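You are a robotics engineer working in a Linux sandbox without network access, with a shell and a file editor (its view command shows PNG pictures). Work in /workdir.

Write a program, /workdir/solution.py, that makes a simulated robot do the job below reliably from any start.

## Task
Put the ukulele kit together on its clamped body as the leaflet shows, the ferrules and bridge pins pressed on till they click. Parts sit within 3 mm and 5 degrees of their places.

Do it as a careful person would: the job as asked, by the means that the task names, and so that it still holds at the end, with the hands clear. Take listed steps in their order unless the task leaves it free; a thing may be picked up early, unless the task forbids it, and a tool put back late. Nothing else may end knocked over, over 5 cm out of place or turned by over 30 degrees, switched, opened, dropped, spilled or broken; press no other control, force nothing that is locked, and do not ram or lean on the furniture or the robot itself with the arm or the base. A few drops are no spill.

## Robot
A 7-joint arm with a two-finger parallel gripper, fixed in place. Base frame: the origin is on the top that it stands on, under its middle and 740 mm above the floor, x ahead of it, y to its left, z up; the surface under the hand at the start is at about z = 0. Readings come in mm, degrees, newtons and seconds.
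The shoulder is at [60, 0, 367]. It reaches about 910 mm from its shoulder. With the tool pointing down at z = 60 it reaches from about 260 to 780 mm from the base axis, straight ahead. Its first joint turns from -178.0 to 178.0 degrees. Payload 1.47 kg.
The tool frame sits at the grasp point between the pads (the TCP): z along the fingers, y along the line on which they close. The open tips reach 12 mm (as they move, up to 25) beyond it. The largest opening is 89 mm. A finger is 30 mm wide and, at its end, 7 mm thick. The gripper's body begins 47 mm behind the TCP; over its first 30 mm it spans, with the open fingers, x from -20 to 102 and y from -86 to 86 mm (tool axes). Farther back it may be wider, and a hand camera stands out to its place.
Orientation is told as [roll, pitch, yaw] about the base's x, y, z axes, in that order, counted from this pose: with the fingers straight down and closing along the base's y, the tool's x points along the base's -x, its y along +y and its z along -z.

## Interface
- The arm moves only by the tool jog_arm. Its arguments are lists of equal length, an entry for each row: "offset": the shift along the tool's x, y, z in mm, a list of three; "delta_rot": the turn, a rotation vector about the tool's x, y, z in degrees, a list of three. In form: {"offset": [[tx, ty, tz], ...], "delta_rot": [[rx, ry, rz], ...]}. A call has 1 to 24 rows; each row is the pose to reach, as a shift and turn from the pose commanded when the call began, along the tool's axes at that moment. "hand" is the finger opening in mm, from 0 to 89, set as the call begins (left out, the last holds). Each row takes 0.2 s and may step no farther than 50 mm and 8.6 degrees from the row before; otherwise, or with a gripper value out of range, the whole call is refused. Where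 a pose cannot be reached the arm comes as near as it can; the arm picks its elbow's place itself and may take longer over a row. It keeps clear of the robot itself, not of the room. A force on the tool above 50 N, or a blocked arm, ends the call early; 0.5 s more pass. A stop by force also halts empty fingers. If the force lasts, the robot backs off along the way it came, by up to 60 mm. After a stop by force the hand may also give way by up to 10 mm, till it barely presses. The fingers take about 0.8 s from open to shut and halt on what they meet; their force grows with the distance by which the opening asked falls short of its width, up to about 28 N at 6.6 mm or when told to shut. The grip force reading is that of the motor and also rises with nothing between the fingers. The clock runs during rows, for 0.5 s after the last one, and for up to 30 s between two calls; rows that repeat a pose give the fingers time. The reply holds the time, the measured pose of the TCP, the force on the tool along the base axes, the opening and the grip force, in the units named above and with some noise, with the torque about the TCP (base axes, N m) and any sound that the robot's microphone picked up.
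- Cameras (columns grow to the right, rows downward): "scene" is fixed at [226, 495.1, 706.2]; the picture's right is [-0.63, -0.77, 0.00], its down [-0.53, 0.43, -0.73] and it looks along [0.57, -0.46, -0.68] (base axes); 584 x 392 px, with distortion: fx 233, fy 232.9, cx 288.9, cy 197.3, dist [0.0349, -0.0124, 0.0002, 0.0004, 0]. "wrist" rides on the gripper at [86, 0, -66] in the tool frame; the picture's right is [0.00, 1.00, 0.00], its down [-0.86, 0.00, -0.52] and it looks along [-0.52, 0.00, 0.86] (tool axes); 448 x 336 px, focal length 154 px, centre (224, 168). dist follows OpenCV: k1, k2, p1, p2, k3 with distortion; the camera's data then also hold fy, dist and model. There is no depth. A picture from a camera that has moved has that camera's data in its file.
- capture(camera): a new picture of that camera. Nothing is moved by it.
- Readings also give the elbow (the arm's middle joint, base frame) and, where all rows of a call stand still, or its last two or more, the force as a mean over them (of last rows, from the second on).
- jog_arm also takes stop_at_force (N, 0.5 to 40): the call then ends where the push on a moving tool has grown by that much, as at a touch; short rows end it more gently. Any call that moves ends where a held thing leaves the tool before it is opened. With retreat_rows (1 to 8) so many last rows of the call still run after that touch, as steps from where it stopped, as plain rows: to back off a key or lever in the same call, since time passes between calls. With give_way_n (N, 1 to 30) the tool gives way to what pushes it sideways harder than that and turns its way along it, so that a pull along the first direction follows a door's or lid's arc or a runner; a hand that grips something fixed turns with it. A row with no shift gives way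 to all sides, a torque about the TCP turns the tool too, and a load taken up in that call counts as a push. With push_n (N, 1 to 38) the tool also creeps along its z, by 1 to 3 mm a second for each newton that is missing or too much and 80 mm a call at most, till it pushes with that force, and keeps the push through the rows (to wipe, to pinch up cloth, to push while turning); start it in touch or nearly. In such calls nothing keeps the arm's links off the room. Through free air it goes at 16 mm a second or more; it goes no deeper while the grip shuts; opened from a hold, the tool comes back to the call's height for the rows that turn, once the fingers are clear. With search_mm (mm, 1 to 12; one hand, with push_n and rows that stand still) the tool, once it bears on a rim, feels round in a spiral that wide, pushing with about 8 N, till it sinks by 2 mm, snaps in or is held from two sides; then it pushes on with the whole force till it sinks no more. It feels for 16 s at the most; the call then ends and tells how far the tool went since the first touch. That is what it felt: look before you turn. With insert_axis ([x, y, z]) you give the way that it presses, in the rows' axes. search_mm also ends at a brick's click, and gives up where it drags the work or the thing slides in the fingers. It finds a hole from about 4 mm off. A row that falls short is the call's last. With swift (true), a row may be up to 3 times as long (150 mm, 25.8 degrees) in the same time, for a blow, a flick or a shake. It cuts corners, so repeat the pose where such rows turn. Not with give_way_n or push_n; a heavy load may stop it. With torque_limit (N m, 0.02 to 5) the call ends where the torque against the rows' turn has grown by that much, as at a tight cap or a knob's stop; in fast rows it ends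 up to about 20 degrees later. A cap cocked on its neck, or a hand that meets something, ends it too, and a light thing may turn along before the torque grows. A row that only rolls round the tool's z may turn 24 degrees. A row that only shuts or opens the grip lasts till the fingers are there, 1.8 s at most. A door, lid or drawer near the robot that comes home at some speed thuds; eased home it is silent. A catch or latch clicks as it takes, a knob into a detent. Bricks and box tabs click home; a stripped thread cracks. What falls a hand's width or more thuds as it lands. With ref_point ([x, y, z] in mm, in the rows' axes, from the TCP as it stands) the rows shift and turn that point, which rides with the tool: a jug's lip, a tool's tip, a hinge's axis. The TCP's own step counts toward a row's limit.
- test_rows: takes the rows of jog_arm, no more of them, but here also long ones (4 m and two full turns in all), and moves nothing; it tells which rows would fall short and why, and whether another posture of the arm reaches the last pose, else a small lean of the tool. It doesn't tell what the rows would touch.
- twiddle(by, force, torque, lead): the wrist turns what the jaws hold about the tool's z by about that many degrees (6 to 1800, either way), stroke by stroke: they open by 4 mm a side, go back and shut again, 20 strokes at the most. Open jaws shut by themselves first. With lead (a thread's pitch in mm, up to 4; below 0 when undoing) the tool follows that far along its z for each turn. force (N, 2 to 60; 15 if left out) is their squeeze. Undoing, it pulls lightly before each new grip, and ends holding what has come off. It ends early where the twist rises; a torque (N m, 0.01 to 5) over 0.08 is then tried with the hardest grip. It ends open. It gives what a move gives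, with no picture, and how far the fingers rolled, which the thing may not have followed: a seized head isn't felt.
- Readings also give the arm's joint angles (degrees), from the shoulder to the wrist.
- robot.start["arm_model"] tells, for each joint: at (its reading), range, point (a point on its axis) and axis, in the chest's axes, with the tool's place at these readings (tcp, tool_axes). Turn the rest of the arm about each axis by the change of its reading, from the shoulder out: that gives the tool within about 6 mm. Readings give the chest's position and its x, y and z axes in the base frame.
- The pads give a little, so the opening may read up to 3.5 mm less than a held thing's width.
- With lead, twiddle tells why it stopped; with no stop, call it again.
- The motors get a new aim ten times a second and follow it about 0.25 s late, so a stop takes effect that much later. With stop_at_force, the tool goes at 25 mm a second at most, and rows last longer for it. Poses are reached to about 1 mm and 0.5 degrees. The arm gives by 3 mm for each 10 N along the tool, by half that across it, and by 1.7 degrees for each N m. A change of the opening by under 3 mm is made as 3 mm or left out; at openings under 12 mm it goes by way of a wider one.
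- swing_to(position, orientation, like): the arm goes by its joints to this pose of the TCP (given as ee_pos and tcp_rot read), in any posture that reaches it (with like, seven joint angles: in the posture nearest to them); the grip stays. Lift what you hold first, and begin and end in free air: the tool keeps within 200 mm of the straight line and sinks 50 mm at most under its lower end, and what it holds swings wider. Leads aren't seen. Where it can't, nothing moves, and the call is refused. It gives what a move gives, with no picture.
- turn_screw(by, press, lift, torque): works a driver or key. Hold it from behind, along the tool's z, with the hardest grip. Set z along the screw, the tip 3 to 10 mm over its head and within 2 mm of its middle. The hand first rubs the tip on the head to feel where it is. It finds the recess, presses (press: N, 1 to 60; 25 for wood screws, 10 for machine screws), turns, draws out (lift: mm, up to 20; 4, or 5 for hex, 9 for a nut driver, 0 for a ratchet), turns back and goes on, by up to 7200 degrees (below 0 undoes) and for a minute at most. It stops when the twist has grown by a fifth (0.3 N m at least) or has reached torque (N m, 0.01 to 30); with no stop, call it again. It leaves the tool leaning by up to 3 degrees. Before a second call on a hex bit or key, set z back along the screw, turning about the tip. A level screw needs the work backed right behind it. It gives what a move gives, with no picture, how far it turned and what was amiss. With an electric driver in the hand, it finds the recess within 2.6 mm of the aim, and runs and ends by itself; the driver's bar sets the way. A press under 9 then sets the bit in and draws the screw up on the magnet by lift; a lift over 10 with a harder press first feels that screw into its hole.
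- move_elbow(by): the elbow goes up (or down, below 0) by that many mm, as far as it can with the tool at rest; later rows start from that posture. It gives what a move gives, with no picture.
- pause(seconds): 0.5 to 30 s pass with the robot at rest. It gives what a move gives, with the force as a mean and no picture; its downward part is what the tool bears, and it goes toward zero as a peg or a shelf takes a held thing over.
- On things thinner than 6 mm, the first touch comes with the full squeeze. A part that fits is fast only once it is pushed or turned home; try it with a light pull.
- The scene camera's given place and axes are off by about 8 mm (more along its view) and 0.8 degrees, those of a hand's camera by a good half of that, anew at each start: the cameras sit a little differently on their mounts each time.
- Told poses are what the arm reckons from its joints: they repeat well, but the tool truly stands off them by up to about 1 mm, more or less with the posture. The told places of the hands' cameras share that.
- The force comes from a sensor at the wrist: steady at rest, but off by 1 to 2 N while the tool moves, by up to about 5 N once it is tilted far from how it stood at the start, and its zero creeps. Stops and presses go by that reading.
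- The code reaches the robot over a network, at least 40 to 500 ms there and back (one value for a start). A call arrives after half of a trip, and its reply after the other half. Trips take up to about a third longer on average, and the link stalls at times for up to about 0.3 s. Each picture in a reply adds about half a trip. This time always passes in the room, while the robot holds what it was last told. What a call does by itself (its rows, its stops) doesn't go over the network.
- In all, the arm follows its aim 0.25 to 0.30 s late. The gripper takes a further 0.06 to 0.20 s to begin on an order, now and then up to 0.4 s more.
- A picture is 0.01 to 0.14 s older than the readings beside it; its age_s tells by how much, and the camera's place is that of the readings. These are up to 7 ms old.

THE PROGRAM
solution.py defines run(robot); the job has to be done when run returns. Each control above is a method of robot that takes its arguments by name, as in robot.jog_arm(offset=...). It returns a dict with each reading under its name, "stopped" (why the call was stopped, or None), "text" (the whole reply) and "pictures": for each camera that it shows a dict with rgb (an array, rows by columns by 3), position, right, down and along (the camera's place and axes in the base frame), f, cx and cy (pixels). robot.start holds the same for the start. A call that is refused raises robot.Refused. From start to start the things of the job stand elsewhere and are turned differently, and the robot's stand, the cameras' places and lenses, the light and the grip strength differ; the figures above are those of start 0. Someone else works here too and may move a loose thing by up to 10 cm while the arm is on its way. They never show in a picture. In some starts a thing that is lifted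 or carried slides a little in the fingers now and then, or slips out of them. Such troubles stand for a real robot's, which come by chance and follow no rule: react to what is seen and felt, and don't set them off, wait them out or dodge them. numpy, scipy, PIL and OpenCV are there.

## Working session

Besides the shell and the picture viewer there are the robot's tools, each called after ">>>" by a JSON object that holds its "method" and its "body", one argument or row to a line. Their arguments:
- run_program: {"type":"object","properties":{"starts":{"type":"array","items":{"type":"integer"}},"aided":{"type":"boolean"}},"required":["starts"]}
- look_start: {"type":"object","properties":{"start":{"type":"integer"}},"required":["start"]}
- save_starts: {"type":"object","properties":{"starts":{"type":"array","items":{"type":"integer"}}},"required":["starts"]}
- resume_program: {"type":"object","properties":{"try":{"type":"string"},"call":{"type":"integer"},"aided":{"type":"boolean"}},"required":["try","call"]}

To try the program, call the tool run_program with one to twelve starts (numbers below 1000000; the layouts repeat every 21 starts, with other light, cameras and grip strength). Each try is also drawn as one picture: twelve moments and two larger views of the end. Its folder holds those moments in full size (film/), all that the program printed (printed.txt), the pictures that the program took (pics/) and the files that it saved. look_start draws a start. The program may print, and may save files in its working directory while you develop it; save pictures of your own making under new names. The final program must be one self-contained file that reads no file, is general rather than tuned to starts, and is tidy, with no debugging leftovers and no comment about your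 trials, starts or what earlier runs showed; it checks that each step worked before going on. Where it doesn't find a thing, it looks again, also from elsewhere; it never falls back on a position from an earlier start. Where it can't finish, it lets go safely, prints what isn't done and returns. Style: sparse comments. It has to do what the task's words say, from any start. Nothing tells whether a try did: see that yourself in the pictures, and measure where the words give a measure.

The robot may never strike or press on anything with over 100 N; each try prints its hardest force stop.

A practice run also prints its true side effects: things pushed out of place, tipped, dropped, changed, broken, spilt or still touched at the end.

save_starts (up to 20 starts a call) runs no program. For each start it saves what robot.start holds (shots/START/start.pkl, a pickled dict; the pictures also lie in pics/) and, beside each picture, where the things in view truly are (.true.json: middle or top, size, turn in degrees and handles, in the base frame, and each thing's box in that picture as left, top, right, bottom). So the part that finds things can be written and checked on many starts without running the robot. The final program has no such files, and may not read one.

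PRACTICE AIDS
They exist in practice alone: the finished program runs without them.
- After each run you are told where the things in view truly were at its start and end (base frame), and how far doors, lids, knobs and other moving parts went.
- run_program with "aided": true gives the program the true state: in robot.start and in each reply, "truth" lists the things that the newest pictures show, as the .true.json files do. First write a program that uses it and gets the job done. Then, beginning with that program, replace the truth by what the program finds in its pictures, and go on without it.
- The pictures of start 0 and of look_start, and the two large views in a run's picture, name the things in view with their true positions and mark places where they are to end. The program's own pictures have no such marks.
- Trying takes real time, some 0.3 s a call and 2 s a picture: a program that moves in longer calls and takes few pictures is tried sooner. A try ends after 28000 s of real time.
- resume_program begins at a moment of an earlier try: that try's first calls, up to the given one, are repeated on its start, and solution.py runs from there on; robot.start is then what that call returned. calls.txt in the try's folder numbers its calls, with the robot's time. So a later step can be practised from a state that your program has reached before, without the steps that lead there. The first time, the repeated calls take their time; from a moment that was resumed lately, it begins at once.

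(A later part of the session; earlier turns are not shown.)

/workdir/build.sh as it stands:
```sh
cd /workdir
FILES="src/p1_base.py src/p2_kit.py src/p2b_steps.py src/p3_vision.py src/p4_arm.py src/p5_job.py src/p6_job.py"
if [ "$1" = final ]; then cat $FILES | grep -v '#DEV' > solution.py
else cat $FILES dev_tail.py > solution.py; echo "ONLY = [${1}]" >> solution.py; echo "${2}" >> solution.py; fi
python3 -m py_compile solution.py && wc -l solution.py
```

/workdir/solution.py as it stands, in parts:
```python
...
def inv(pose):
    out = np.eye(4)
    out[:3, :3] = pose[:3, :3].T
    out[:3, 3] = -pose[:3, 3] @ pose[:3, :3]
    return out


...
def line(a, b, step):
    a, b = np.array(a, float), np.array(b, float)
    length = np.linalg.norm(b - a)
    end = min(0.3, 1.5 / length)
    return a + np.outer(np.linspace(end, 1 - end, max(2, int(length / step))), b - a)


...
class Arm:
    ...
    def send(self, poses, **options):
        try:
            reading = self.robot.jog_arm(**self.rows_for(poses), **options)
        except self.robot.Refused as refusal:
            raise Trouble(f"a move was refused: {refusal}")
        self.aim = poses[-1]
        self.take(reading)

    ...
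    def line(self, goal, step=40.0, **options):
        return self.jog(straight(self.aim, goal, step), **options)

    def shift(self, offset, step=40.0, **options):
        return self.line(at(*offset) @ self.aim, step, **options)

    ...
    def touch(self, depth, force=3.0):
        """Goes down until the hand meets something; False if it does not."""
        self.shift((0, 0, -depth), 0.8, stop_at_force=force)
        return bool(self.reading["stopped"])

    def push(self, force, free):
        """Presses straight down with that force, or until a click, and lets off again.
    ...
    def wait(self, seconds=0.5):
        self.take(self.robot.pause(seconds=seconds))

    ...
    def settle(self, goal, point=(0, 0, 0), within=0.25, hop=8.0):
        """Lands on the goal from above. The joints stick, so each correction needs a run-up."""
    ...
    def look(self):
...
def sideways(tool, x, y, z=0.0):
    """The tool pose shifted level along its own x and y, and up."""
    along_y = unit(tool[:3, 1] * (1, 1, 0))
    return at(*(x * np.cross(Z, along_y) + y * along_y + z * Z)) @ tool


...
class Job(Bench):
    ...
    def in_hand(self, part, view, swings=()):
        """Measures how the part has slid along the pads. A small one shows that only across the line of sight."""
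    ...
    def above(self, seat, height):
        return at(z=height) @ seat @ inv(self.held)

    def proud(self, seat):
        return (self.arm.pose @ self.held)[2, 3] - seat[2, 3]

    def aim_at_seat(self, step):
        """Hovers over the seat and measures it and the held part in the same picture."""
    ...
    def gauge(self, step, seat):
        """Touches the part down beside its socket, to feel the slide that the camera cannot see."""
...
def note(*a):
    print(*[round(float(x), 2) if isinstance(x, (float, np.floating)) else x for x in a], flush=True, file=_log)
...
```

```bash
cd /workdir && cat src/p3_vision.py; cat lg.sh ol.py t9.py
```

```text
# ---------------------------------------------------------------- seeing

def camera_pose(picture):
    pose = at(*picture["position"])
    u, _, vt = np.linalg.svd(np.array([picture["right"], picture["down"], picture["along"]]).T)
    pose[:3, :3] = u @ vt
    return pose


class View:
    """A picture with its camera's pose and the things that are known to block its sight."""

    def __init__(self, picture, correction=np.eye(4)):
        self.rgb = picture["rgb"].astype(np.float32)
        self.light = (self.rgb / 255) ** 2.2
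        self.focal = picture["f"]
        self.centre = np.array([picture["cx"], picture["cy"]]) - 0.5
        self.distortion = picture.get("dist", (0, 0))
        self.size = np.array(self.rgb.shape[1::-1])
        self.told = camera_pose(picture)
        self.pose = self.told @ correction
        self.tool, self.hand, self.blockers, self.tones = None, [], [], {}

    def pixels(self, local):
        flat = local[..., :2] / np.maximum(local[..., 2:], 1)
        r2 = np.minimum((flat ** 2).sum(-1, keepdims=True), 4)
        return flat * (1 + self.distortion[0] * r2 + self.distortion[1] * r2 ** 2) * self.focal + self.centre

    def sees(self, points, margin=3):
        local = apply(inv(self.pose), points)
        uv = self.pixels(local)
        seen = (local[:, 2] > 15) & (uv >= margin).all(1) & (uv <= self.size - 1 - margin).all(1)
        seen[seen] = ~hidden_by(self.blockers, self.pose[:3, 3], points[seen])
        return seen

    def sample(self, image, points):
        uv = self.pixels(apply(inv(self.pose), points)).astype(np.float32)
        grid = uv.reshape(-1, uv.shape[-2], 2)
        out = cv2.remap(image, grid[..., 0], grid[..., 1], cv2.INTER_LINEAR, borderMode=cv2.BORDER_REPLICATE)
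        return out.reshape(*uv.shape[:-1], -1)

    def tone(self, name):
        """How much each pixel looks like that material, by its colour relative to the table top."""
        if name not in self.tones:
            log = np.log(cv2.GaussianBlur(self.rgb, (0, 0), 0.6) + 4)
            hues = np.dstack([log[..., 0] - log[..., 2], log[..., 0] - log[..., 1], log.mean(2)])
            lit = hues[hues[..., 2] > min(3.6, np.median(hues[..., 2]) - 0.01)]
            table = lit[lit[:, 0] < np.percentile(lit[:, 0], 3) + 0.15]
            self.tones[name] = tone_map(hues - np.median(table, axis=0).astype(np.float32), name)
        return self.tones[name]

    def trace(self, group, pose):
        """The visible samples: their points, what lies beyond, their pixels and outward normals in the picture."""
        camera = inv(pose) @ self.pose
        point, along = group["point"], group["along"]
        sight = unit(camera[:3, 3] - point)
        face, wall = (sight * group["face"]).sum(1) > 0, (sight * group["wall"]).sum(1) > 0
        flank = unit(np.cross(along, sight)) * group["radius"][:, None]
        is_round = group["radius"] != 0
        outward = np.where(is_round[:, None], flank, np.where(face[:, None], group["wall"], group["face"]))
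        point = point + flank
        use = (is_round | np.where(group["rim"], face, face != wall)) & self.sees(apply(pose, point), 5)
        point, along, outward, beyond = point[use], along[use], outward[use], group["beyond"][use]
        uv, ahead, beside = (self.pixels(apply(inv(camera), point + 0.1 * way)) for way in (0, along, outward))
        normal = unit(ahead - uv)[:, ::-1] * (-1, 1)
        return point, beyond, uv, normal * np.sign(((beside - uv) * normal).sum(1))[:, None]

    def contrast(self, group, pose, tone):
        """How much more of the tone there is just inside the model's outline than just outside."""
        _, beyond, uv, normal = self.trace(group, pose)
        uv, normal = uv[beyond == EITHER], normal[beyond == EITHER]
        if len(uv) < 10:
            return np.nan
        inside, outside = (map_coordinates(self.tone(tone), (uv + way * normal).T[::-1], order=1) for way in (-2, 2))
        return np.mean(inside - outside)

    def match(self, group, pose, reach):
        """Finds the picture's edge beside each visible sample; errors are in pixels, outwards."""
        point, beyond, uv, normal = self.trace(group, pose)
        if not len(point):
            return None
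        camera, tangent = inv(pose) @ self.pose, normal[:, ::-1] * (-1, 1)
        local = apply(inv(camera), point)
        steps = np.arange(-reach - 2, reach + 2.01, 0.25)
        profile = 0
        for aside in (-0.7, 0, 0.7):
            grid = ((uv + aside * tangent)[:, None] + normal[:, None] * steps[:, None]).astype(np.float32)
            profile = profile + cv2.remap(self.light, grid[..., 0], grid[..., 1], cv2.INTER_CUBIC,
                                          borderMode=cv2.BORDER_REPLICATE) / 3
        fall = -4 * gaussian_filter1d(255 * np.maximum(profile, 0) ** (1 / 2.2), 2.4, axis=1, order=1)
        strength = np.linalg.norm(fall, axis=2)
        peak = np.zeros(strength.shape, bool)
        peak[:, 1:-1] = (strength[:, 1:-1] >= strength[:, 2:]) & (strength[:, 1:-1] > strength[:, :-2])
        merit = strength * peak * (fall.sum(2) * beyond[:, None] >= 0) * (np.abs(steps) <= reach + 0.25)
        rows = np.arange(len(uv))
        best = (merit * np.exp(-0.85 * (steps / reach) ** 2)).argmax(1)

        # Blur mixes light, not grey levels, so the edge is placed in linear light.
        slope = np.linalg.norm(gaussian_filter1d(profile, 2.4, axis=1, order=1), axis=2)
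        near = np.abs(np.arange(len(steps)) - best[:, None]) <= 3
        top = np.clip((slope * near).argmax(1), 1, len(steps) - 2)
        a, b, c = (slope[rows, top + k] for k in (-1, 0, 1))
        error = steps[top] + 0.25 * np.clip(0.5 * (a - c) / np.minimum(a - 2 * b + c, -1e-9), -1, 1)

        pull = np.c_[normal, -(normal * local[:, :2]).sum(1) / local[:, 2]] * self.focal / local[:, 2:]
        contrast = merit[rows, best]
        return Match(error, contrast ** 2 / (contrast ** 2 + 30), np.sign(fall[rows, best].sum(1)),
                     point, pull @ camera[:3, :3].T, -np.c_[pull, np.radians(np.cross(local, pull))])

    def support(self, group, pose, tolerance=0.8):
        """The number of visible samples, and how many of them lie on an edge."""
        found = self.match(group, pose, 2)
        if found is None:
            return 0, 0
        return len(found.error), int(((np.abs(found.error) < tolerance) & (found.weight > 0.35)).sum())


Match = namedtuple("Match", "error weight sign point pull camera_pull")
Fit = namedtuple("Fit", "pose share close count doubt correction")

LEVEL, ON_TABLE, ASKEW = (3, 3, 0.05, 0.05, 0.05, 10), (8, 8, 1.0, 0.1, 0.1, 5), (8, 8, 8, 5, 5, 5)
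FINE, WIDE = (3, 2, 1.5, 1.5), (8, 6, 4, 3, 2, 1.5, 1.5)


def refine(group, views, guess, spread=ON_TABLE, reaches=FINE, pivot=(0, 0, 0), calibrate=False):
    """Fits an edge model to the views. spread is the guess's uncertainty along and about its own axes.

    The arm's reckoning drifts as it moves, so the result holds where the last view was taken.
    With calibrate, the camera's offset on its mount is fitted too.
    """
    apart = [50 if calibrate else gap(view.told, views[-1].told)[0] for view in views]
    slack = np.outer(np.clip(apart, 0.1, 200), (0.005,) * 3 + (0.001,) * 3)
    mount = (5,) * 3 + (0.5,) * 3 if calibrate else (1e-3,) * 6
    prior = np.r_[spread, 0.15, mount, slack.ravel()] ** -2.0
    state, normal = np.zeros(len(prior)), np.diag(prior)
    pivot = np.array(pivot, float)
    poses = [view.pose for view in views]

    def posed():
        for k, view in enumerate(views):
            view.pose = poses[k] @ twist(state[7:13] + state[13 + 6 * k:19 + 6 * k])
        return guess @ at(*pivot) @ twist(state) @ at(*-pivot)

    for reach in reaches:
        pose, rows, errors, weights = posed(), [], [], []
        for k, view in enumerate(views):
            found = view.match(group, pose, reach)
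            if found is not None:
                row = np.zeros((len(found.error), len(prior)))
                row[:, :7] = np.c_[found.pull, np.radians(np.cross(found.point - pivot, found.pull)), found.sign]
                row[:, 7:13] = row[:, 13 + 6 * k:19 + 6 * k] = found.camera_pull
                rows.append(row)
                errors.append(found.error - found.sign * state[6])
                weights.append(found.weight / 0.4 ** 2)
        if not rows:
            break
        rows, errors, weights = np.concatenate(rows), np.concatenate(errors), np.concatenate(weights)
        step = np.zeros(len(prior))
        for scale in reach / np.array([1, 2, 3, 4, 5]):
            weighted = rows.T * (weights / (1 + ((errors - rows @ step) / scale) ** 2))
            normal = weighted @ rows + np.diag(prior)
            step = np.linalg.solve(normal, weighted @ errors - prior * state)
        state += step
    pose = posed()
    count, good = np.sum([view.support(group, pose) for view in views], axis=0)
    close = support(group, views, pose, 0.4)
    for view, original in zip(views, poses):
        view.pose = original
    return Fit(pose, good / max(count, 1), close, count, np.sqrt(np.diag(np.linalg.inv(normal)))[:6], twist(state[7:13]))


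def support(group, views, pose, tolerance=0.8):
    count, good = np.sum([view.support(group, pose, tolerance) for view in views], axis=0)
    return good / max(count, 1)


def measure(part, views, guess, reaches=FINE, pivot=(0, 0, 0)):
    """Fits a part that most likely lies level, but may lie askew."""
    small = part.name in FALLEN
    fit = refine(part.edges, views, level_about(guess, pivot), LEVEL if small else ON_TABLE, reaches, pivot)
    if fit.share < 0.85 and not small:
        other = refine(part.edges, views, guess, ASKEW, reaches[:2] + reaches, pivot)
        if other.share > fit.share + 0.06:
            return other
    return fit._replace(pose=level_about(fit.pose, pivot))


def tone_map(colours, tone):
    warm, red, bright = np.moveaxis(colours, -1, 0)
    thing, mahogany = ramp(warm, 0.1, 0.35), ramp(red, 0.5, 0.68)
    if tone == "mahogany":
        return mahogany
    if tone == "rosewood":
        return ramp(warm, 0.2, 0.42) * ramp(warm, 0.95, 0.75) * (0.5 + 0.5 * ramp(bright, 0.1, -0.3))
    if tone == "spruce":
        return 0.5 * ramp(warm - red, 0.1, 0.45) * (1 - mahogany) + 0.5 * ramp(bright, -0.6, 0.4)
    if tone == "maple":
        return thing * (1 - mahogany) * (0.5 + 0.5 * ramp(bright, -0.6, -0.1))
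    if tone == "beech":
        return 0.5 * thing + 0.5 * ramp(warm, 0.6, 0.9) * (1 - mahogany)
    if tone == "brass":
        return ramp(warm - red, 0.6, 0.9)
    return ramp(warm, 0.08, 0.2) * ramp(warm, 0.7, 0.55) * ramp(bright, -0.3, 0.1)


def top_view(views, tone, frame, half, cell):
    """The tone on the frame's plane, from whichever view sees each cell best; NaN where none does."""
    u, v = (np.arange(-h, h + 1e-6, cell) for h in half)
    ground = apply(frame, np.stack(np.meshgrid(u, v, [0.0]), -1)[:, :, 0])
    out, best = np.full(ground.shape[:2], np.nan, np.float32), np.full(ground.shape[:2], np.inf)
    for view in views:
        distance = np.linalg.norm(ground - view.pose[:3, 3], axis=2)
        better = view.sees(ground.reshape(-1, 3), 1).reshape(best.shape) & (distance < best)
        out[better] = view.sample(view.tone(tone), ground)[..., 0][better]
        best[better] = distance[better]
    return out


def candidates(part, views, frame, half, cell=2.0, count=4, margin=10.0):
    """Level poses on the frame's plane where the part's footprint stands out, best first."""
    tone = top_view(views, part.tone, frame, half, cell)
    known = ~np.isnan(tone)
    tone = np.where(known, tone, 0.3).astype(np.float32)
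    outline = np.array(part.outline, float)
    middle = (outline.min(0) + outline.max(0)) / 2
    radii = np.linalg.norm(outline - middle, axis=1)
    size = int((radii.max() + margin) / cell) + 2
    is_round = len(outline) > 8 and np.ptp(radii) < 1
    score, angle = np.full(tone.shape, -1.0, np.float32), np.zeros(tone.shape)
    for yaw in np.arange(0, 360, 360 if is_round else np.clip(np.degrees(2.5 * cell / radii.max()), 3, 15)):
        inside = np.zeros((2 * size + 1,) * 2, np.uint8)
        corners = (outline - middle) @ at(yaw=yaw)[:2, :2].T / cell + size
        cv2.fillPoly(inside, [np.round(corners * 16).astype(np.int32)], 1, shift=4)
        around = (cv2.distanceTransform(1 - inside, cv2.DIST_L2, 3) * cell <= margin) & (inside == 0)
        core = (cv2.distanceTransform(inside, cv2.DIST_L2, 3) * cell <= 2.5 * margin) & (inside == 1)
        response = cv2.filter2D(tone, -1, (core / core.sum() - around / around.sum()).astype(np.float32),
                                borderType=cv2.BORDER_REPLICATE)
        angle[response > score] = yaw
        score = np.maximum(score, response)
    found = []
    for _ in range(count):
        row, column = np.unravel_index(score.argmax(), score.shape)
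        pose = frame @ at(column * cell - half[0], row * cell - half[1], 0, angle[row, column]) @ at(*-middle)
        found.append((float(score[row, column]), pose))
        cv2.circle(score, (int(column), int(row)), int(min(radii.max(), 40) / cell) + 1, -1.0, -1)
    return found


def specks(tone, views, frame, half, cell=2.0):
    """How much a small thing of that tone stands out on the frame's plane, in all views that see the place."""
    scores = []
    for view in views:
        picture = top_view([view], tone, frame, half, cell)
        seen = (~np.isnan(picture)).astype(np.float32)
        core, around = (cv2.GaussianBlur(np.nan_to_num(picture), (0, 0), size / cell)
                        / (cv2.GaussianBlur(seen, (0, 0), size / cell) + 1e-6) for size in (2, 10))
        scores.append(np.where(seen > 0, core - around, np.inf))
    score = np.min(scores, axis=0) * np.where(np.isfinite(scores).sum(0) > 1, 1, 0.6)
    return np.where(np.isfinite(score), score, 0)


def carving_angle(view, pose):
    """How far the rosette's twelve petals are turned from the pose's x axis."""
    radii, angles = np.arange(8, 19.5, 0.5), np.radians(np.arange(0, 360, 2.0))
    points = radii[:, None, None] * np.c_[np.cos(angles), np.sin(angles), 0 * angles]
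    grey = view.sample(view.rgb.mean(2), apply(pose, points))[..., 0]
    wave = np.cos(2 * np.pi * (radii - 10.7) / 7.5) @ grey @ np.exp(12j * angles)
    return np.degrees(np.angle(wave)) / 12
# usage: lg.sh run_start [awk step regex]
sed 's/np.float64//g; s/array//g; s/  */ /g; s/\[ /[/g; s/-0\.00/0/g; s/0\.00/0/g' /workdir/runs/$1/log.txt | cut -c1-${W:-170} | awk -v r="${2:-.}" '/=====/{p=($0~r)} p'
# offline helpers
import pickle,glob,sys
exec(''.join(open('/workdir/src/'+f+'.py').read() for f in 'p1_base p2_kit p2b_steps p3_vision p4_arm p5_job p6_job'.split()))
from mont import mont
np.set_printoptions(suppress=True,precision=2,linewidth=200)
HE={'005_start3':[-1.93,-2.5,1.63,.08,-.11,-.4],'004_start3':[-1.93,-2.5,1.63,.08,-.11,-.4],'006_start18':[1.06,1.43,-.77,-.05,-.03,.05]}
def old(run,pat):
    out=[]
    for f in sorted(glob.glob(f'/workdir/runs/{run}/{pat}.pkl')):
        x=pickle.load(open(f,'rb')); v=View(x['pic'],twist(HE[run])); v.name=f.split('/')[-1][:-4]
        T=at(*x['ee']); T[:3,:3]=Rotation.from_euler('xyz',x['rot'],degrees=True).as_matrix(); v.tool=T@DOWN
        v.blockers=moved(v.tool,hand_boxes(89,1.5)); out.append(v)
    return out
def ortho(v,frame,xr,yr,s,ticks=0,gain=1):
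    xs=np.arange(xr[0],xr[1],1/s);ys=np.arange(yr[1],yr[0],-1/s)
    g=apply(frame,np.stack(np.meshgrid(xs,ys,[0.]),-1)[:,:,0])
    uv=v.pixels(apply(inv(v.pose),g)).astype(np.float32)
    im=cv2.remap(v.rgb[:,:,::-1].astype(np.uint8),uv[...,0],uv[...,1],cv2.INTER_CUBIC)
    if gain!=1: im=(255*(im/255.)**(1/gain)).astype(np.uint8)
    if ticks:
        for x in range(int(np.ceil(xr[0]/ticks))*ticks,int(xr[1]),ticks):
            for y in range(int(np.ceil(yr[0]/ticks))*ticks,int(yr[1]),ticks):
                cv2.circle(im,(int(round((x-xr[0])*s)),int(round((yr[1]-y)*s))),1,(0,255,0),-1)
    return im
def overlay(v,items,s=4,crop=None,gain=1):
    im=cv2.resize(v.rgb[:,:,::-1].astype(np.uint8),None,fx=s,fy=s,interpolation=cv2.INTER_CUBIC)
    if gain!=1: im=(255*(im/255.)**(1/gain)).astype(np.uint8)
    allp=[]
    for group,pose in items:
        m=v.match(group,pose,2)
        if m is None: continue
        uv=v.pixels(apply(inv(v.pose)@pose,m.point)); allp.append(uv)
        for p,e,w in zip(uv,m.error,m.weight):
            cv2.circle(im,tuple(int(round(c*16)) for c in (p+.5)*s-.5),16,(0,255,0) if abs(e)<.8 and w>.35 else (0,0,255),-1,cv2.LINE_AA,4)
    if crop is not None:
        if np.isscalar(crop): crop=(crop,crop)
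        if len(crop)==2:
            a=np.concatenate(allp) if allp else np.array([[224,168]]); c=(a.min(0)+a.max(0))/2; crop=(c[0]-crop[0]/2,c[1]-crop[1]/2,*crop)
        x,y,w,h=[int(k) for k in crop]; x=int(np.clip(x,0,448-w)); y=int(np.clip(y,0,336-h)); im=im[y*s:(y+h)*s,x*s:(x+w)*s]
    return im
def kept(run,name,k=-1):
    f=sorted(glob.glob(f'/workdir/runs/{run}/k*_{name}.pkl'))[k]; d=pickle.load(open(f,'rb')); vs=[]
    for x in d['views']:
        v=View.__new__(View); v.__dict__.update(x); v.rgb=v.rgb.astype(np.float32); v.light=(v.rgb/255)**2.2; v.tones={}; v.blockers=[Box(*b) for b in v.blockers]; v.hand=[Box(*b) for b in x.get('hand',[])]; vs.append(v)
    d['views']=vs; return d
def delta(a,b):
    d=inv(a)@b; return np.r_[d[:3,3],rotvec_of(d)]
def note(*a): print(*a)
def keep(*a,**k): pass

def truth_near(p): return None
DEV={}
import re,glob,sys,numpy as np
num=r'\s*(-?[\d.]+)'
for f in sorted(glob.glob(f'runs/{sys.argv[1]}_*/log.txt')):
    for sec in open(f).read().split('=====')[1:]:
        name=sec.split('\n')[0]
        if 'ferrule' not in name: continue
        for a in sec.split('\nchoose')[1:]:
            g=re.search(r'\ngauge (\S+)',a); so=re.search(r'\nsocket (\S+)',a)
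            if not g or a.count('\nsettled')<2 or float(so[1])<.6: continue
            grip=float(re.search(r'6.8, (\d+)',a)[1]); out=[]
            for t in a.split('\nsettled')[1:]:
                m=re.match(r' \((\S+), (\S+)\) \['+num*2,t); d=re.findall(r'\ndown \['+num*3,t)
                sh=np.array([float(m[1]),float(m[2])]); c,s=np.cos(np.radians(grip)),np.sin(np.radians(grip))
                # tool x lies along grip yaw
                dev=np.array([float(d[0][0]),float(d[0][1])]); xy=sh+np.array([c*dev[0]+s*dev[1],s*dev[0]-c*dev[1]])
                out.append(f"({xy[0]:.1f},{xy[1]:.1f}){'IN' if float(d[-1][2])<7 else '%.1f'%float(d[-1][2])}")
            print(f.split('/')[1][-2:],name.split()[1],'g',g[1],' '.join(out[:7]))
```

```bash
cd /workdir && python3 t9.py 023; W=140 sh lg.sh 023_start33 'ferrule 2' | head -60
```

```text
29 1 g -0.98 (-0.3,0.1)12.8 (0.3,-0.3)14.3 (-0.3,-0.4)13.4 (0.8,-0.1)14.3 (0.7,0.7)14.5 (-0.3,-0.7)13.5 (-1.6,-0.2)IN
29 2 g -0.13 (0.5,0.1)15.2 (0.3,-0.2)15.4 (-1.6,-0.6)IN
30 1 g -0.22 (0.2,-0.0)15.5 (-0.1,-0.4)14.9 (-0.3,0.4)IN
31 3 g 0.6 (0.0,-0.4)14.0 (0.1,0.3)14.5 (-1.0,0.3)IN
31 4 g 1.19 (0.3,-0.1)15.0 (0.2,0.1)15.3 (-1.5,0.1)IN
33 1 g -0.54 (-0.2,-0.1)14.1 (-0.1,0.0)IN
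33 2 g -0.88 (0.2,-0.7)15.2 (-0.3,0.2)13.5 (-1.0,-0.3)IN
33 3 g 0.62 (0.0,0.3)13.4 (-0.2,-0.2)IN
34 4 g 1.22 (-0.2,-0.4)14.2 (0.2,-0.2)13.7 (-0.5,0.3)14.0 (0.5,-0.1)14.2 (-0.1,0.1)13.5 (0.3,-0.6)14.3 (-1.4,0.1)15.2
35 2 g -0.29 (-0.2,0.3)14.5 (-0.4,0.4)IN
36 4 g 0.96 (0.3,0.2)14.9 (-0.4,0.1)14.2 (-0.6,-0.1)13.8 (0.3,-0.1)13.3 (-0.1,1.2)14.6 (-0.3,-0.5)IN
37 1 g 0.11 (-0.3,0.1)14.0 (0.1,0.1)14.1 (-0.5,0.1)14.0 (0.6,-0.4)IN
37 2 g -0.42 (-0.3,-0.5)14.0 (-0.2,-0.2)IN
37 3 g 0.2 (-0.0,0.0)14.7 (-0.1,-0.1)14.6 (-0.9,0.2)IN
38 4 g 0.95 (-0.4,-0.2)14.2 (-0.0,-0.2)IN
39 2 g -0.38 (0.7,0.1)15.1 (-0.7,0.5)14.3 (-0.9,-0.4)IN
40 4 g -0.43 (0.0,-0.7)15.2 (-0.2,-0.1)13.7 (-0.8,-0.1)IN
===== ferrule 2 320.0
choose 0.03 (0, 0, 6.8, 150, 13.2, 0, 0, None) 150 [-92.00 307.00 39.00 177.00 0 0] [18.00 496.00 86.00 176.00 0 0]
source 0.96 0.54 302 [-0.63 0.08 -0.29 0 0 0.05] [74.96 -299.72 11.41]
item 0.81 88 0.82 [-1.41 -0.34 0.02 0 0.01 0]
at [0.09 -0.32 -0.34 0.10 0.10 0.18] [0.70 0.10 0.40]
closed 12.8 27.7 [0.30 0.20 0.70]
in hand 0.83 30 [-0.10 0.02 0 0 0.18 0]
in hand 0.7 30 [-0.05 -0.02 0 0 0.13 0]
socket 0.84 226 [0.18 0.07 0.19] [0.14 -1.24 0.52 -0.02 -0.02 0.17]
gauge -0.88 [-0.10 0.10 0.90]
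settled (0, 0) [-0.05 -0.01 0.60 0.10 -0.24 0.18]
down [-0.50 -0.50 15.20 -0.29 0.09 0.18] [-0.35 -0.07 0.80]
in hand 0.8 30 [0.62 -0.04 0 0 0.06 0]
settled (0, 0) [0.23 -0.06 -0.24 0.08 -0.28 0.18]
down [0.42 0.03 13.46 0.12 -0.19 -0.32] [0.07 0.07 0.10]
in hand 0.73 30 [-0.01 -0.05 0 0 0.06 0]
settled (-0.8, 0) [1.13 0.15 0.27 -0.23 0.20 0.18]
down [0.03 -0.34 10.06 0.10 -0.23 0.18] [0.14 0 0.30]
down [-0.23 -0.60 1.97 -0.28 0.11 -0.32] [-0.07 0.35 0.40]
down [-0.44 -0.68 0.07 -0.28 0.11 -0.32] [0 0.42 0.10]
 push 1.2 0.0 [0.30 -0.40] [0.70 1.10 2.20] 10.0
 push 2.4 0.2 [0.10 -0.40] [1.30 0.30 4.00] 6.0
 push 3.6 0.2 [0.10 -0.40] [0.10 0 6.30] 6.0
 push 4.8 0.2 [0.10 -0.40] [-0.30 -0.30 9.60] 6.0
 push 6.0 0.3 [0.10 -0.50] [0.40 0.80 10.30] 6.0
 push 7.2 0.3 [0.10 -0.50] [-0.60 0.50 12.80] 6.0
 push 8.4 0.4 [0.10 -0.50] [0.10 0.50 13.80] 6.0
 push 9.6 0.4 [0.20 -0.50] [-0.80 0.20 16.00] 6.0
 push 11.6 0.5 [0.10 -0.50] [1.10 0.20 18.40] 6.0
 push 13.6 0.5 [0.10 -0.40] [-1.10 -0.50 22.80] 6.0
 !! 443.9 ['heard: snap'] 6.0 [530.8, 154.9, 92.9]
 push 15.6 1.4 [-0.30 -0.50] [1.00 0.50 23.60] 6.0
press 30 6.0 -0.8
```

```bash
cd /workdir
cat > exp5.py <<'EOF'
def _insert(self, step):
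    arm, seat = self.arm, self.aim_at_seat(step)
    self.gauge(step, seat)
    for mode in ("push", "search"):
      for x, y in [(0, 0), (-1, 0), (1, 0), (0, 1), (0, -1), (-2, 0), (2, 0), (0, 2), (1.5, -1.5)]:
        target = sideways(self.above(seat, 0), x, y) @ self.held
        arm.settle(self.above(target, step.entry + 2.5), self.held[:3, 3])
        arm.wait(); free = arm.force; t0 = arm.reading["time_s"]
        d0 = (inv(self.above(seat, step.entry + 2.5)) @ arm.pose)[:3, 3]
        arm.touch(8)
        land = self.proud(seat)
        if land > step.entry - 4:
            if mode == "push":
                arm.push(9, free)
            else:
                arm.send([arm.aim] * 3, push_n=9, search_mm=3, insert_axis=(-arm.aim[2, :3]).tolist())
                note(arm.reading["text"][:600].replace("\n", " | "))
        note("RESULT", mode, (x, y), d0[:2], land, self.proud(seat), (inv(self.above(seat, self.proud(seat))) @ arm.pose)[:2, 3], arm.force - free, arm.reading["time_s"] - t0)
        if mode == "search": arm.aim = arm.pose
        arm.shift((0, 0, step.entry + 14 - self.proud(seat)), 2)
        arm.wait(); arm.aim = arm.pose
        self.in_hand(step.part, arm.look())
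        arm.line(self.above(seat, step.entry + 8), 4)
        self.gauge(step, seat)
    raise SystemExit
_ins = Job.insert
Job.insert = lambda self, step: _insert(self, step) if step.clicks else _ins(self, step)
EOF
sh build.sh '"neck","ferrule 1"' 'ATTEMPTS=2; DEV["short"]=1'; cat exp5.py >> solution.py
```

```text
1906 solution.py
```

>>> {"method": "run_program", "body": {
  "starts": [29,33,36,37]
}}

```text
start 29: the program ran to its end; ended at 873 s after 443 calls; force stops 0; side effects: kit ferrule0 is still touched; picture: runs/025_start29/film.png
truly, at the start (base frame, mm): ukulele neck middle [395.0, 526.0, 31.0], turned -92.0 degrees; fretboard middle [127.0, 379.0, 15.0], turned -94.0 degrees; bridge middle [143.0, 561.0, 5.0], turned -30.0 degrees; carved rosette middle [230.0, 633.0, 6.0], turned -124.0 degrees; bone nut middle [454.0, -109.0, 18.0], turned -4.0 degrees; bone saddle middle [492.0, -111.0, 19.0], turned -4.0 degrees; brass ferrule middle [380.0, -83.0, 18.0], turned -94.0 degrees; bridge pin middle [301.0, -118.0, 14.0], turned -94.0 degrees; brass ferrule middle [377.0, -123.0, 18.0], turned -94.0 degrees; brass ferrule middle [415.0, -86.0, 18.0], turned -94.0 degrees; brass ferrule middle [413.0, -126.0, 18.0], turned -94.0 degrees; parts holder middle [396.0, -105.0, 8.0], turned -94.0 degrees; mug middle [620.0, -290.0, 48.0], turned 0.0 degrees; leaflet middle [595.0, 332.0, 133.0], turned -95.0 degrees
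truly, at the end (base frame, mm): ukulele neck middle [277.0, 362.0, 51.0], turned -89.0 degrees; fretboard middle [127.0, 379.0, 15.0], turned -94.0 degrees; bridge middle [143.0, 561.0, 5.0], turned -30.0 degrees; carved rosette middle [230.0, 633.0, 6.0], turned -124.0 degrees; bone nut middle [454.0, -109.0, 18.0], turned -4.0 degrees; brass ferrule middle [292.0, 482.0, 86.0], turned -37.0 degrees; brass ferrule middle [377.0, -123.0, 18.0], turned -94.0 degrees; brass ferrule middle [415.0, -86.0, 18.0], turned -94.0 degrees; brass ferrule middle [413.0, -126.0, 18.0], turned -94.0 degrees; neck rest middle [395.0, 523.0, 14.0], turned -92.0 degrees; fretboard rest middle [127.0, 380.0, 6.0], turned -94.0 degrees; leaflet middle [595.0, 332.0, 133.0], turned -95.0 degrees

start 33: the program ran to its end; ended at 1316 s after 746 calls; force stops 0; side effects: none; picture: runs/025_start33/film.png
truly, at the start (base frame, mm): ukulele neck middle [588.0, 42.0, 31.0], turned -136.0 degrees; fretboard middle [345.0, 166.0, 15.0], turned -149.0 degrees; bridge middle [482.0, 333.0, 5.0], turned -31.0 degrees; carved rosette middle [531.0, 241.0, 6.0], turned -156.0 degrees; bone nut middle [124.0, -335.0, 18.0], turned -35.0 degrees; bone saddle middle [155.0, -356.0, 19.0], turned -35.0 degrees; brass ferrule middle [73.0, -275.0, 18.0], turned -125.0 degrees; brass ferrule middle [50.0, -308.0, 18.0], turned -125.0 degrees; brass ferrule middle [102.0, -295.0, 18.0], turned -125.0 degrees; brass ferrule middle [79.0, -328.0, 18.0], turned -125.0 degrees; mug middle [234.0, -643.0, 48.0], turned -45.0 degrees; parts holder middle [76.0, -302.0, 8.0], turned -125.0 degrees; leaflet middle [657.0, -181.0, 133.0], turned -129.0 degrees
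truly, at the end (base frame, mm): ukulele neck middle [451.0, 60.0, 51.0], turned -134.0 degrees; fretboard middle [345.0, 166.0, 15.0], turned -149.0 degrees; bridge middle [482.0, 333.0, 5.0], turned -31.0 degrees; carved rosette middle [531.0, 241.0, 6.0], turned -156.0 degrees; bone nut middle [124.0, -335.0, 18.0], turned -35.0 degrees; bone saddle middle [155.0, -356.0, 19.0], turned -35.0 degrees; brass ferrule middle [640.0, 247.0, 5.0], turned 83.0 degrees; brass ferrule middle [50.0, -308.0, 18.0], turned -125.0 degrees; brass ferrule middle [102.0, -295.0, 18.0], turned -125.0 degrees; brass ferrule middle [79.0, -328.0, 18.0], turned -125.0 degrees; neck rest middle [586.0, 40.0, 14.0], turned -136.0 degrees; fretboard rest middle [346.0, 166.0, 6.0], turned -149.0 degrees
ferrule 1 - the ferrule 1 is not held as it should be
ferrule 1 - the ferrule 1 is not held as it should be
failed: ['ferrule 1']

start 36: the program ran to its end; ended at 616 s after 424 calls; force stops 0; side effects: none; picture: runs/025_start36/film.png
truly, at the start (base frame, mm): ukulele neck middle [652.0, 115.0, 31.0], turned -134.0 degrees; fretboard middle [360.0, 163.0, 15.0], turned -101.0 degrees; bridge middle [505.0, 273.0, 5.0], turned -72.0 degrees; carved rosette middle [577.0, 235.0, 6.0], turned -132.0 degrees; bone nut middle [220.0, -361.0, 18.0], turned -37.0 degrees; bone saddle middle [251.0, -384.0, 19.0], turned -37.0 degrees; brass ferrule middle [172.0, -299.0, 18.0], turned -127.0 degrees; brass ferrule middle [147.0, -331.0, 18.0], turned -127.0 degrees; brass ferrule middle [200.0, -321.0, 18.0], turned -127.0 degrees; brass ferrule middle [176.0, -353.0, 18.0], turned -127.0 degrees; leaflet middle [566.0, -248.0, 133.0], turned -133.0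 degrees
truly, at the end (base frame, mm): ukulele neck middle [456.0, 54.0, 51.0], turned -136.0 degrees; fretboard middle [360.0, 163.0, 15.0], turned -101.0 degrees; bridge middle [505.0, 273.0, 5.0], turned -72.0 degrees; carved rosette middle [577.0, 235.0, 6.0], turned -132.0 degrees; bone nut middle [220.0, -361.0, 18.0], turned -37.0 degrees; bone saddle middle [251.0, -384.0, 19.0], turned -37.0 degrees; brass ferrule middle [515.0, 370.0, 5.0], turned -21.0 degrees; brass ferrule middle [147.0, -331.0, 18.0], turned -127.0 degrees; brass ferrule middle [200.0, -321.0, 18.0], turned -127.0 degrees; brass ferrule middle [176.0, -353.0, 18.0], turned -127.0 degrees
ferrule 1 - the ferrule 1 is not held as it should be
ferrule 1 - the ferrule 1 was not found
failed: ['ferrule 1']

start 37: the program ran to its end; ended at 720 s after 433 calls; force stops 0; side effects: kit ferrule0 is still touched; picture: runs/025_start37/film.png
truly, at the start (base frame, mm): ukulele neck middle [647.0, -385.0, 31.0], turned -176.0 degrees; fretboard middle [495.0, -94.0, 15.0], turned -177.0 degrees; bridge middle [733.0, -53.0, 5.0], turned -57.0 degrees; carved rosette middle [682.0, -167.0, 6.0], turned 174.0 degrees; bone nut middle [91.0, -433.0, 18.0], turned -66.0 degrees; bone saddle middle [106.0, -468.0, 19.0], turned -66.0 degrees; parts holder middle [67.0, -380.0, 8.0], turned -156.0 degrees; leaflet middle [515.0, -576.0, 133.0], turned -179.0 degrees; fretboard rest middle [497.0, -94.0, 6.0], turned -177.0 degrees
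truly, at the end (base frame, mm): ukulele neck middle [560.0, -274.0, 51.0], turned -178.0 degrees; fretboard middle [495.0, -94.0, 15.0], turned -177.0 degrees; bridge middle [733.0, -53.0, 5.0], turned -57.0 degrees; carved rosette middle [682.0, -167.0, 6.0], turned 174.0 degrees; brass ferrule middle [680.0, -299.0, 85.0], turned -63.0 degrees; neck rest middle [644.0, -385.0, 14.0], turned -176.0 degrees; fretboard rest middle [497.0, -94.0, 6.0], turned -177.0 degrees; leaflet middle [515.0, -576.0, 133.0], turned -179.0 degrees
```

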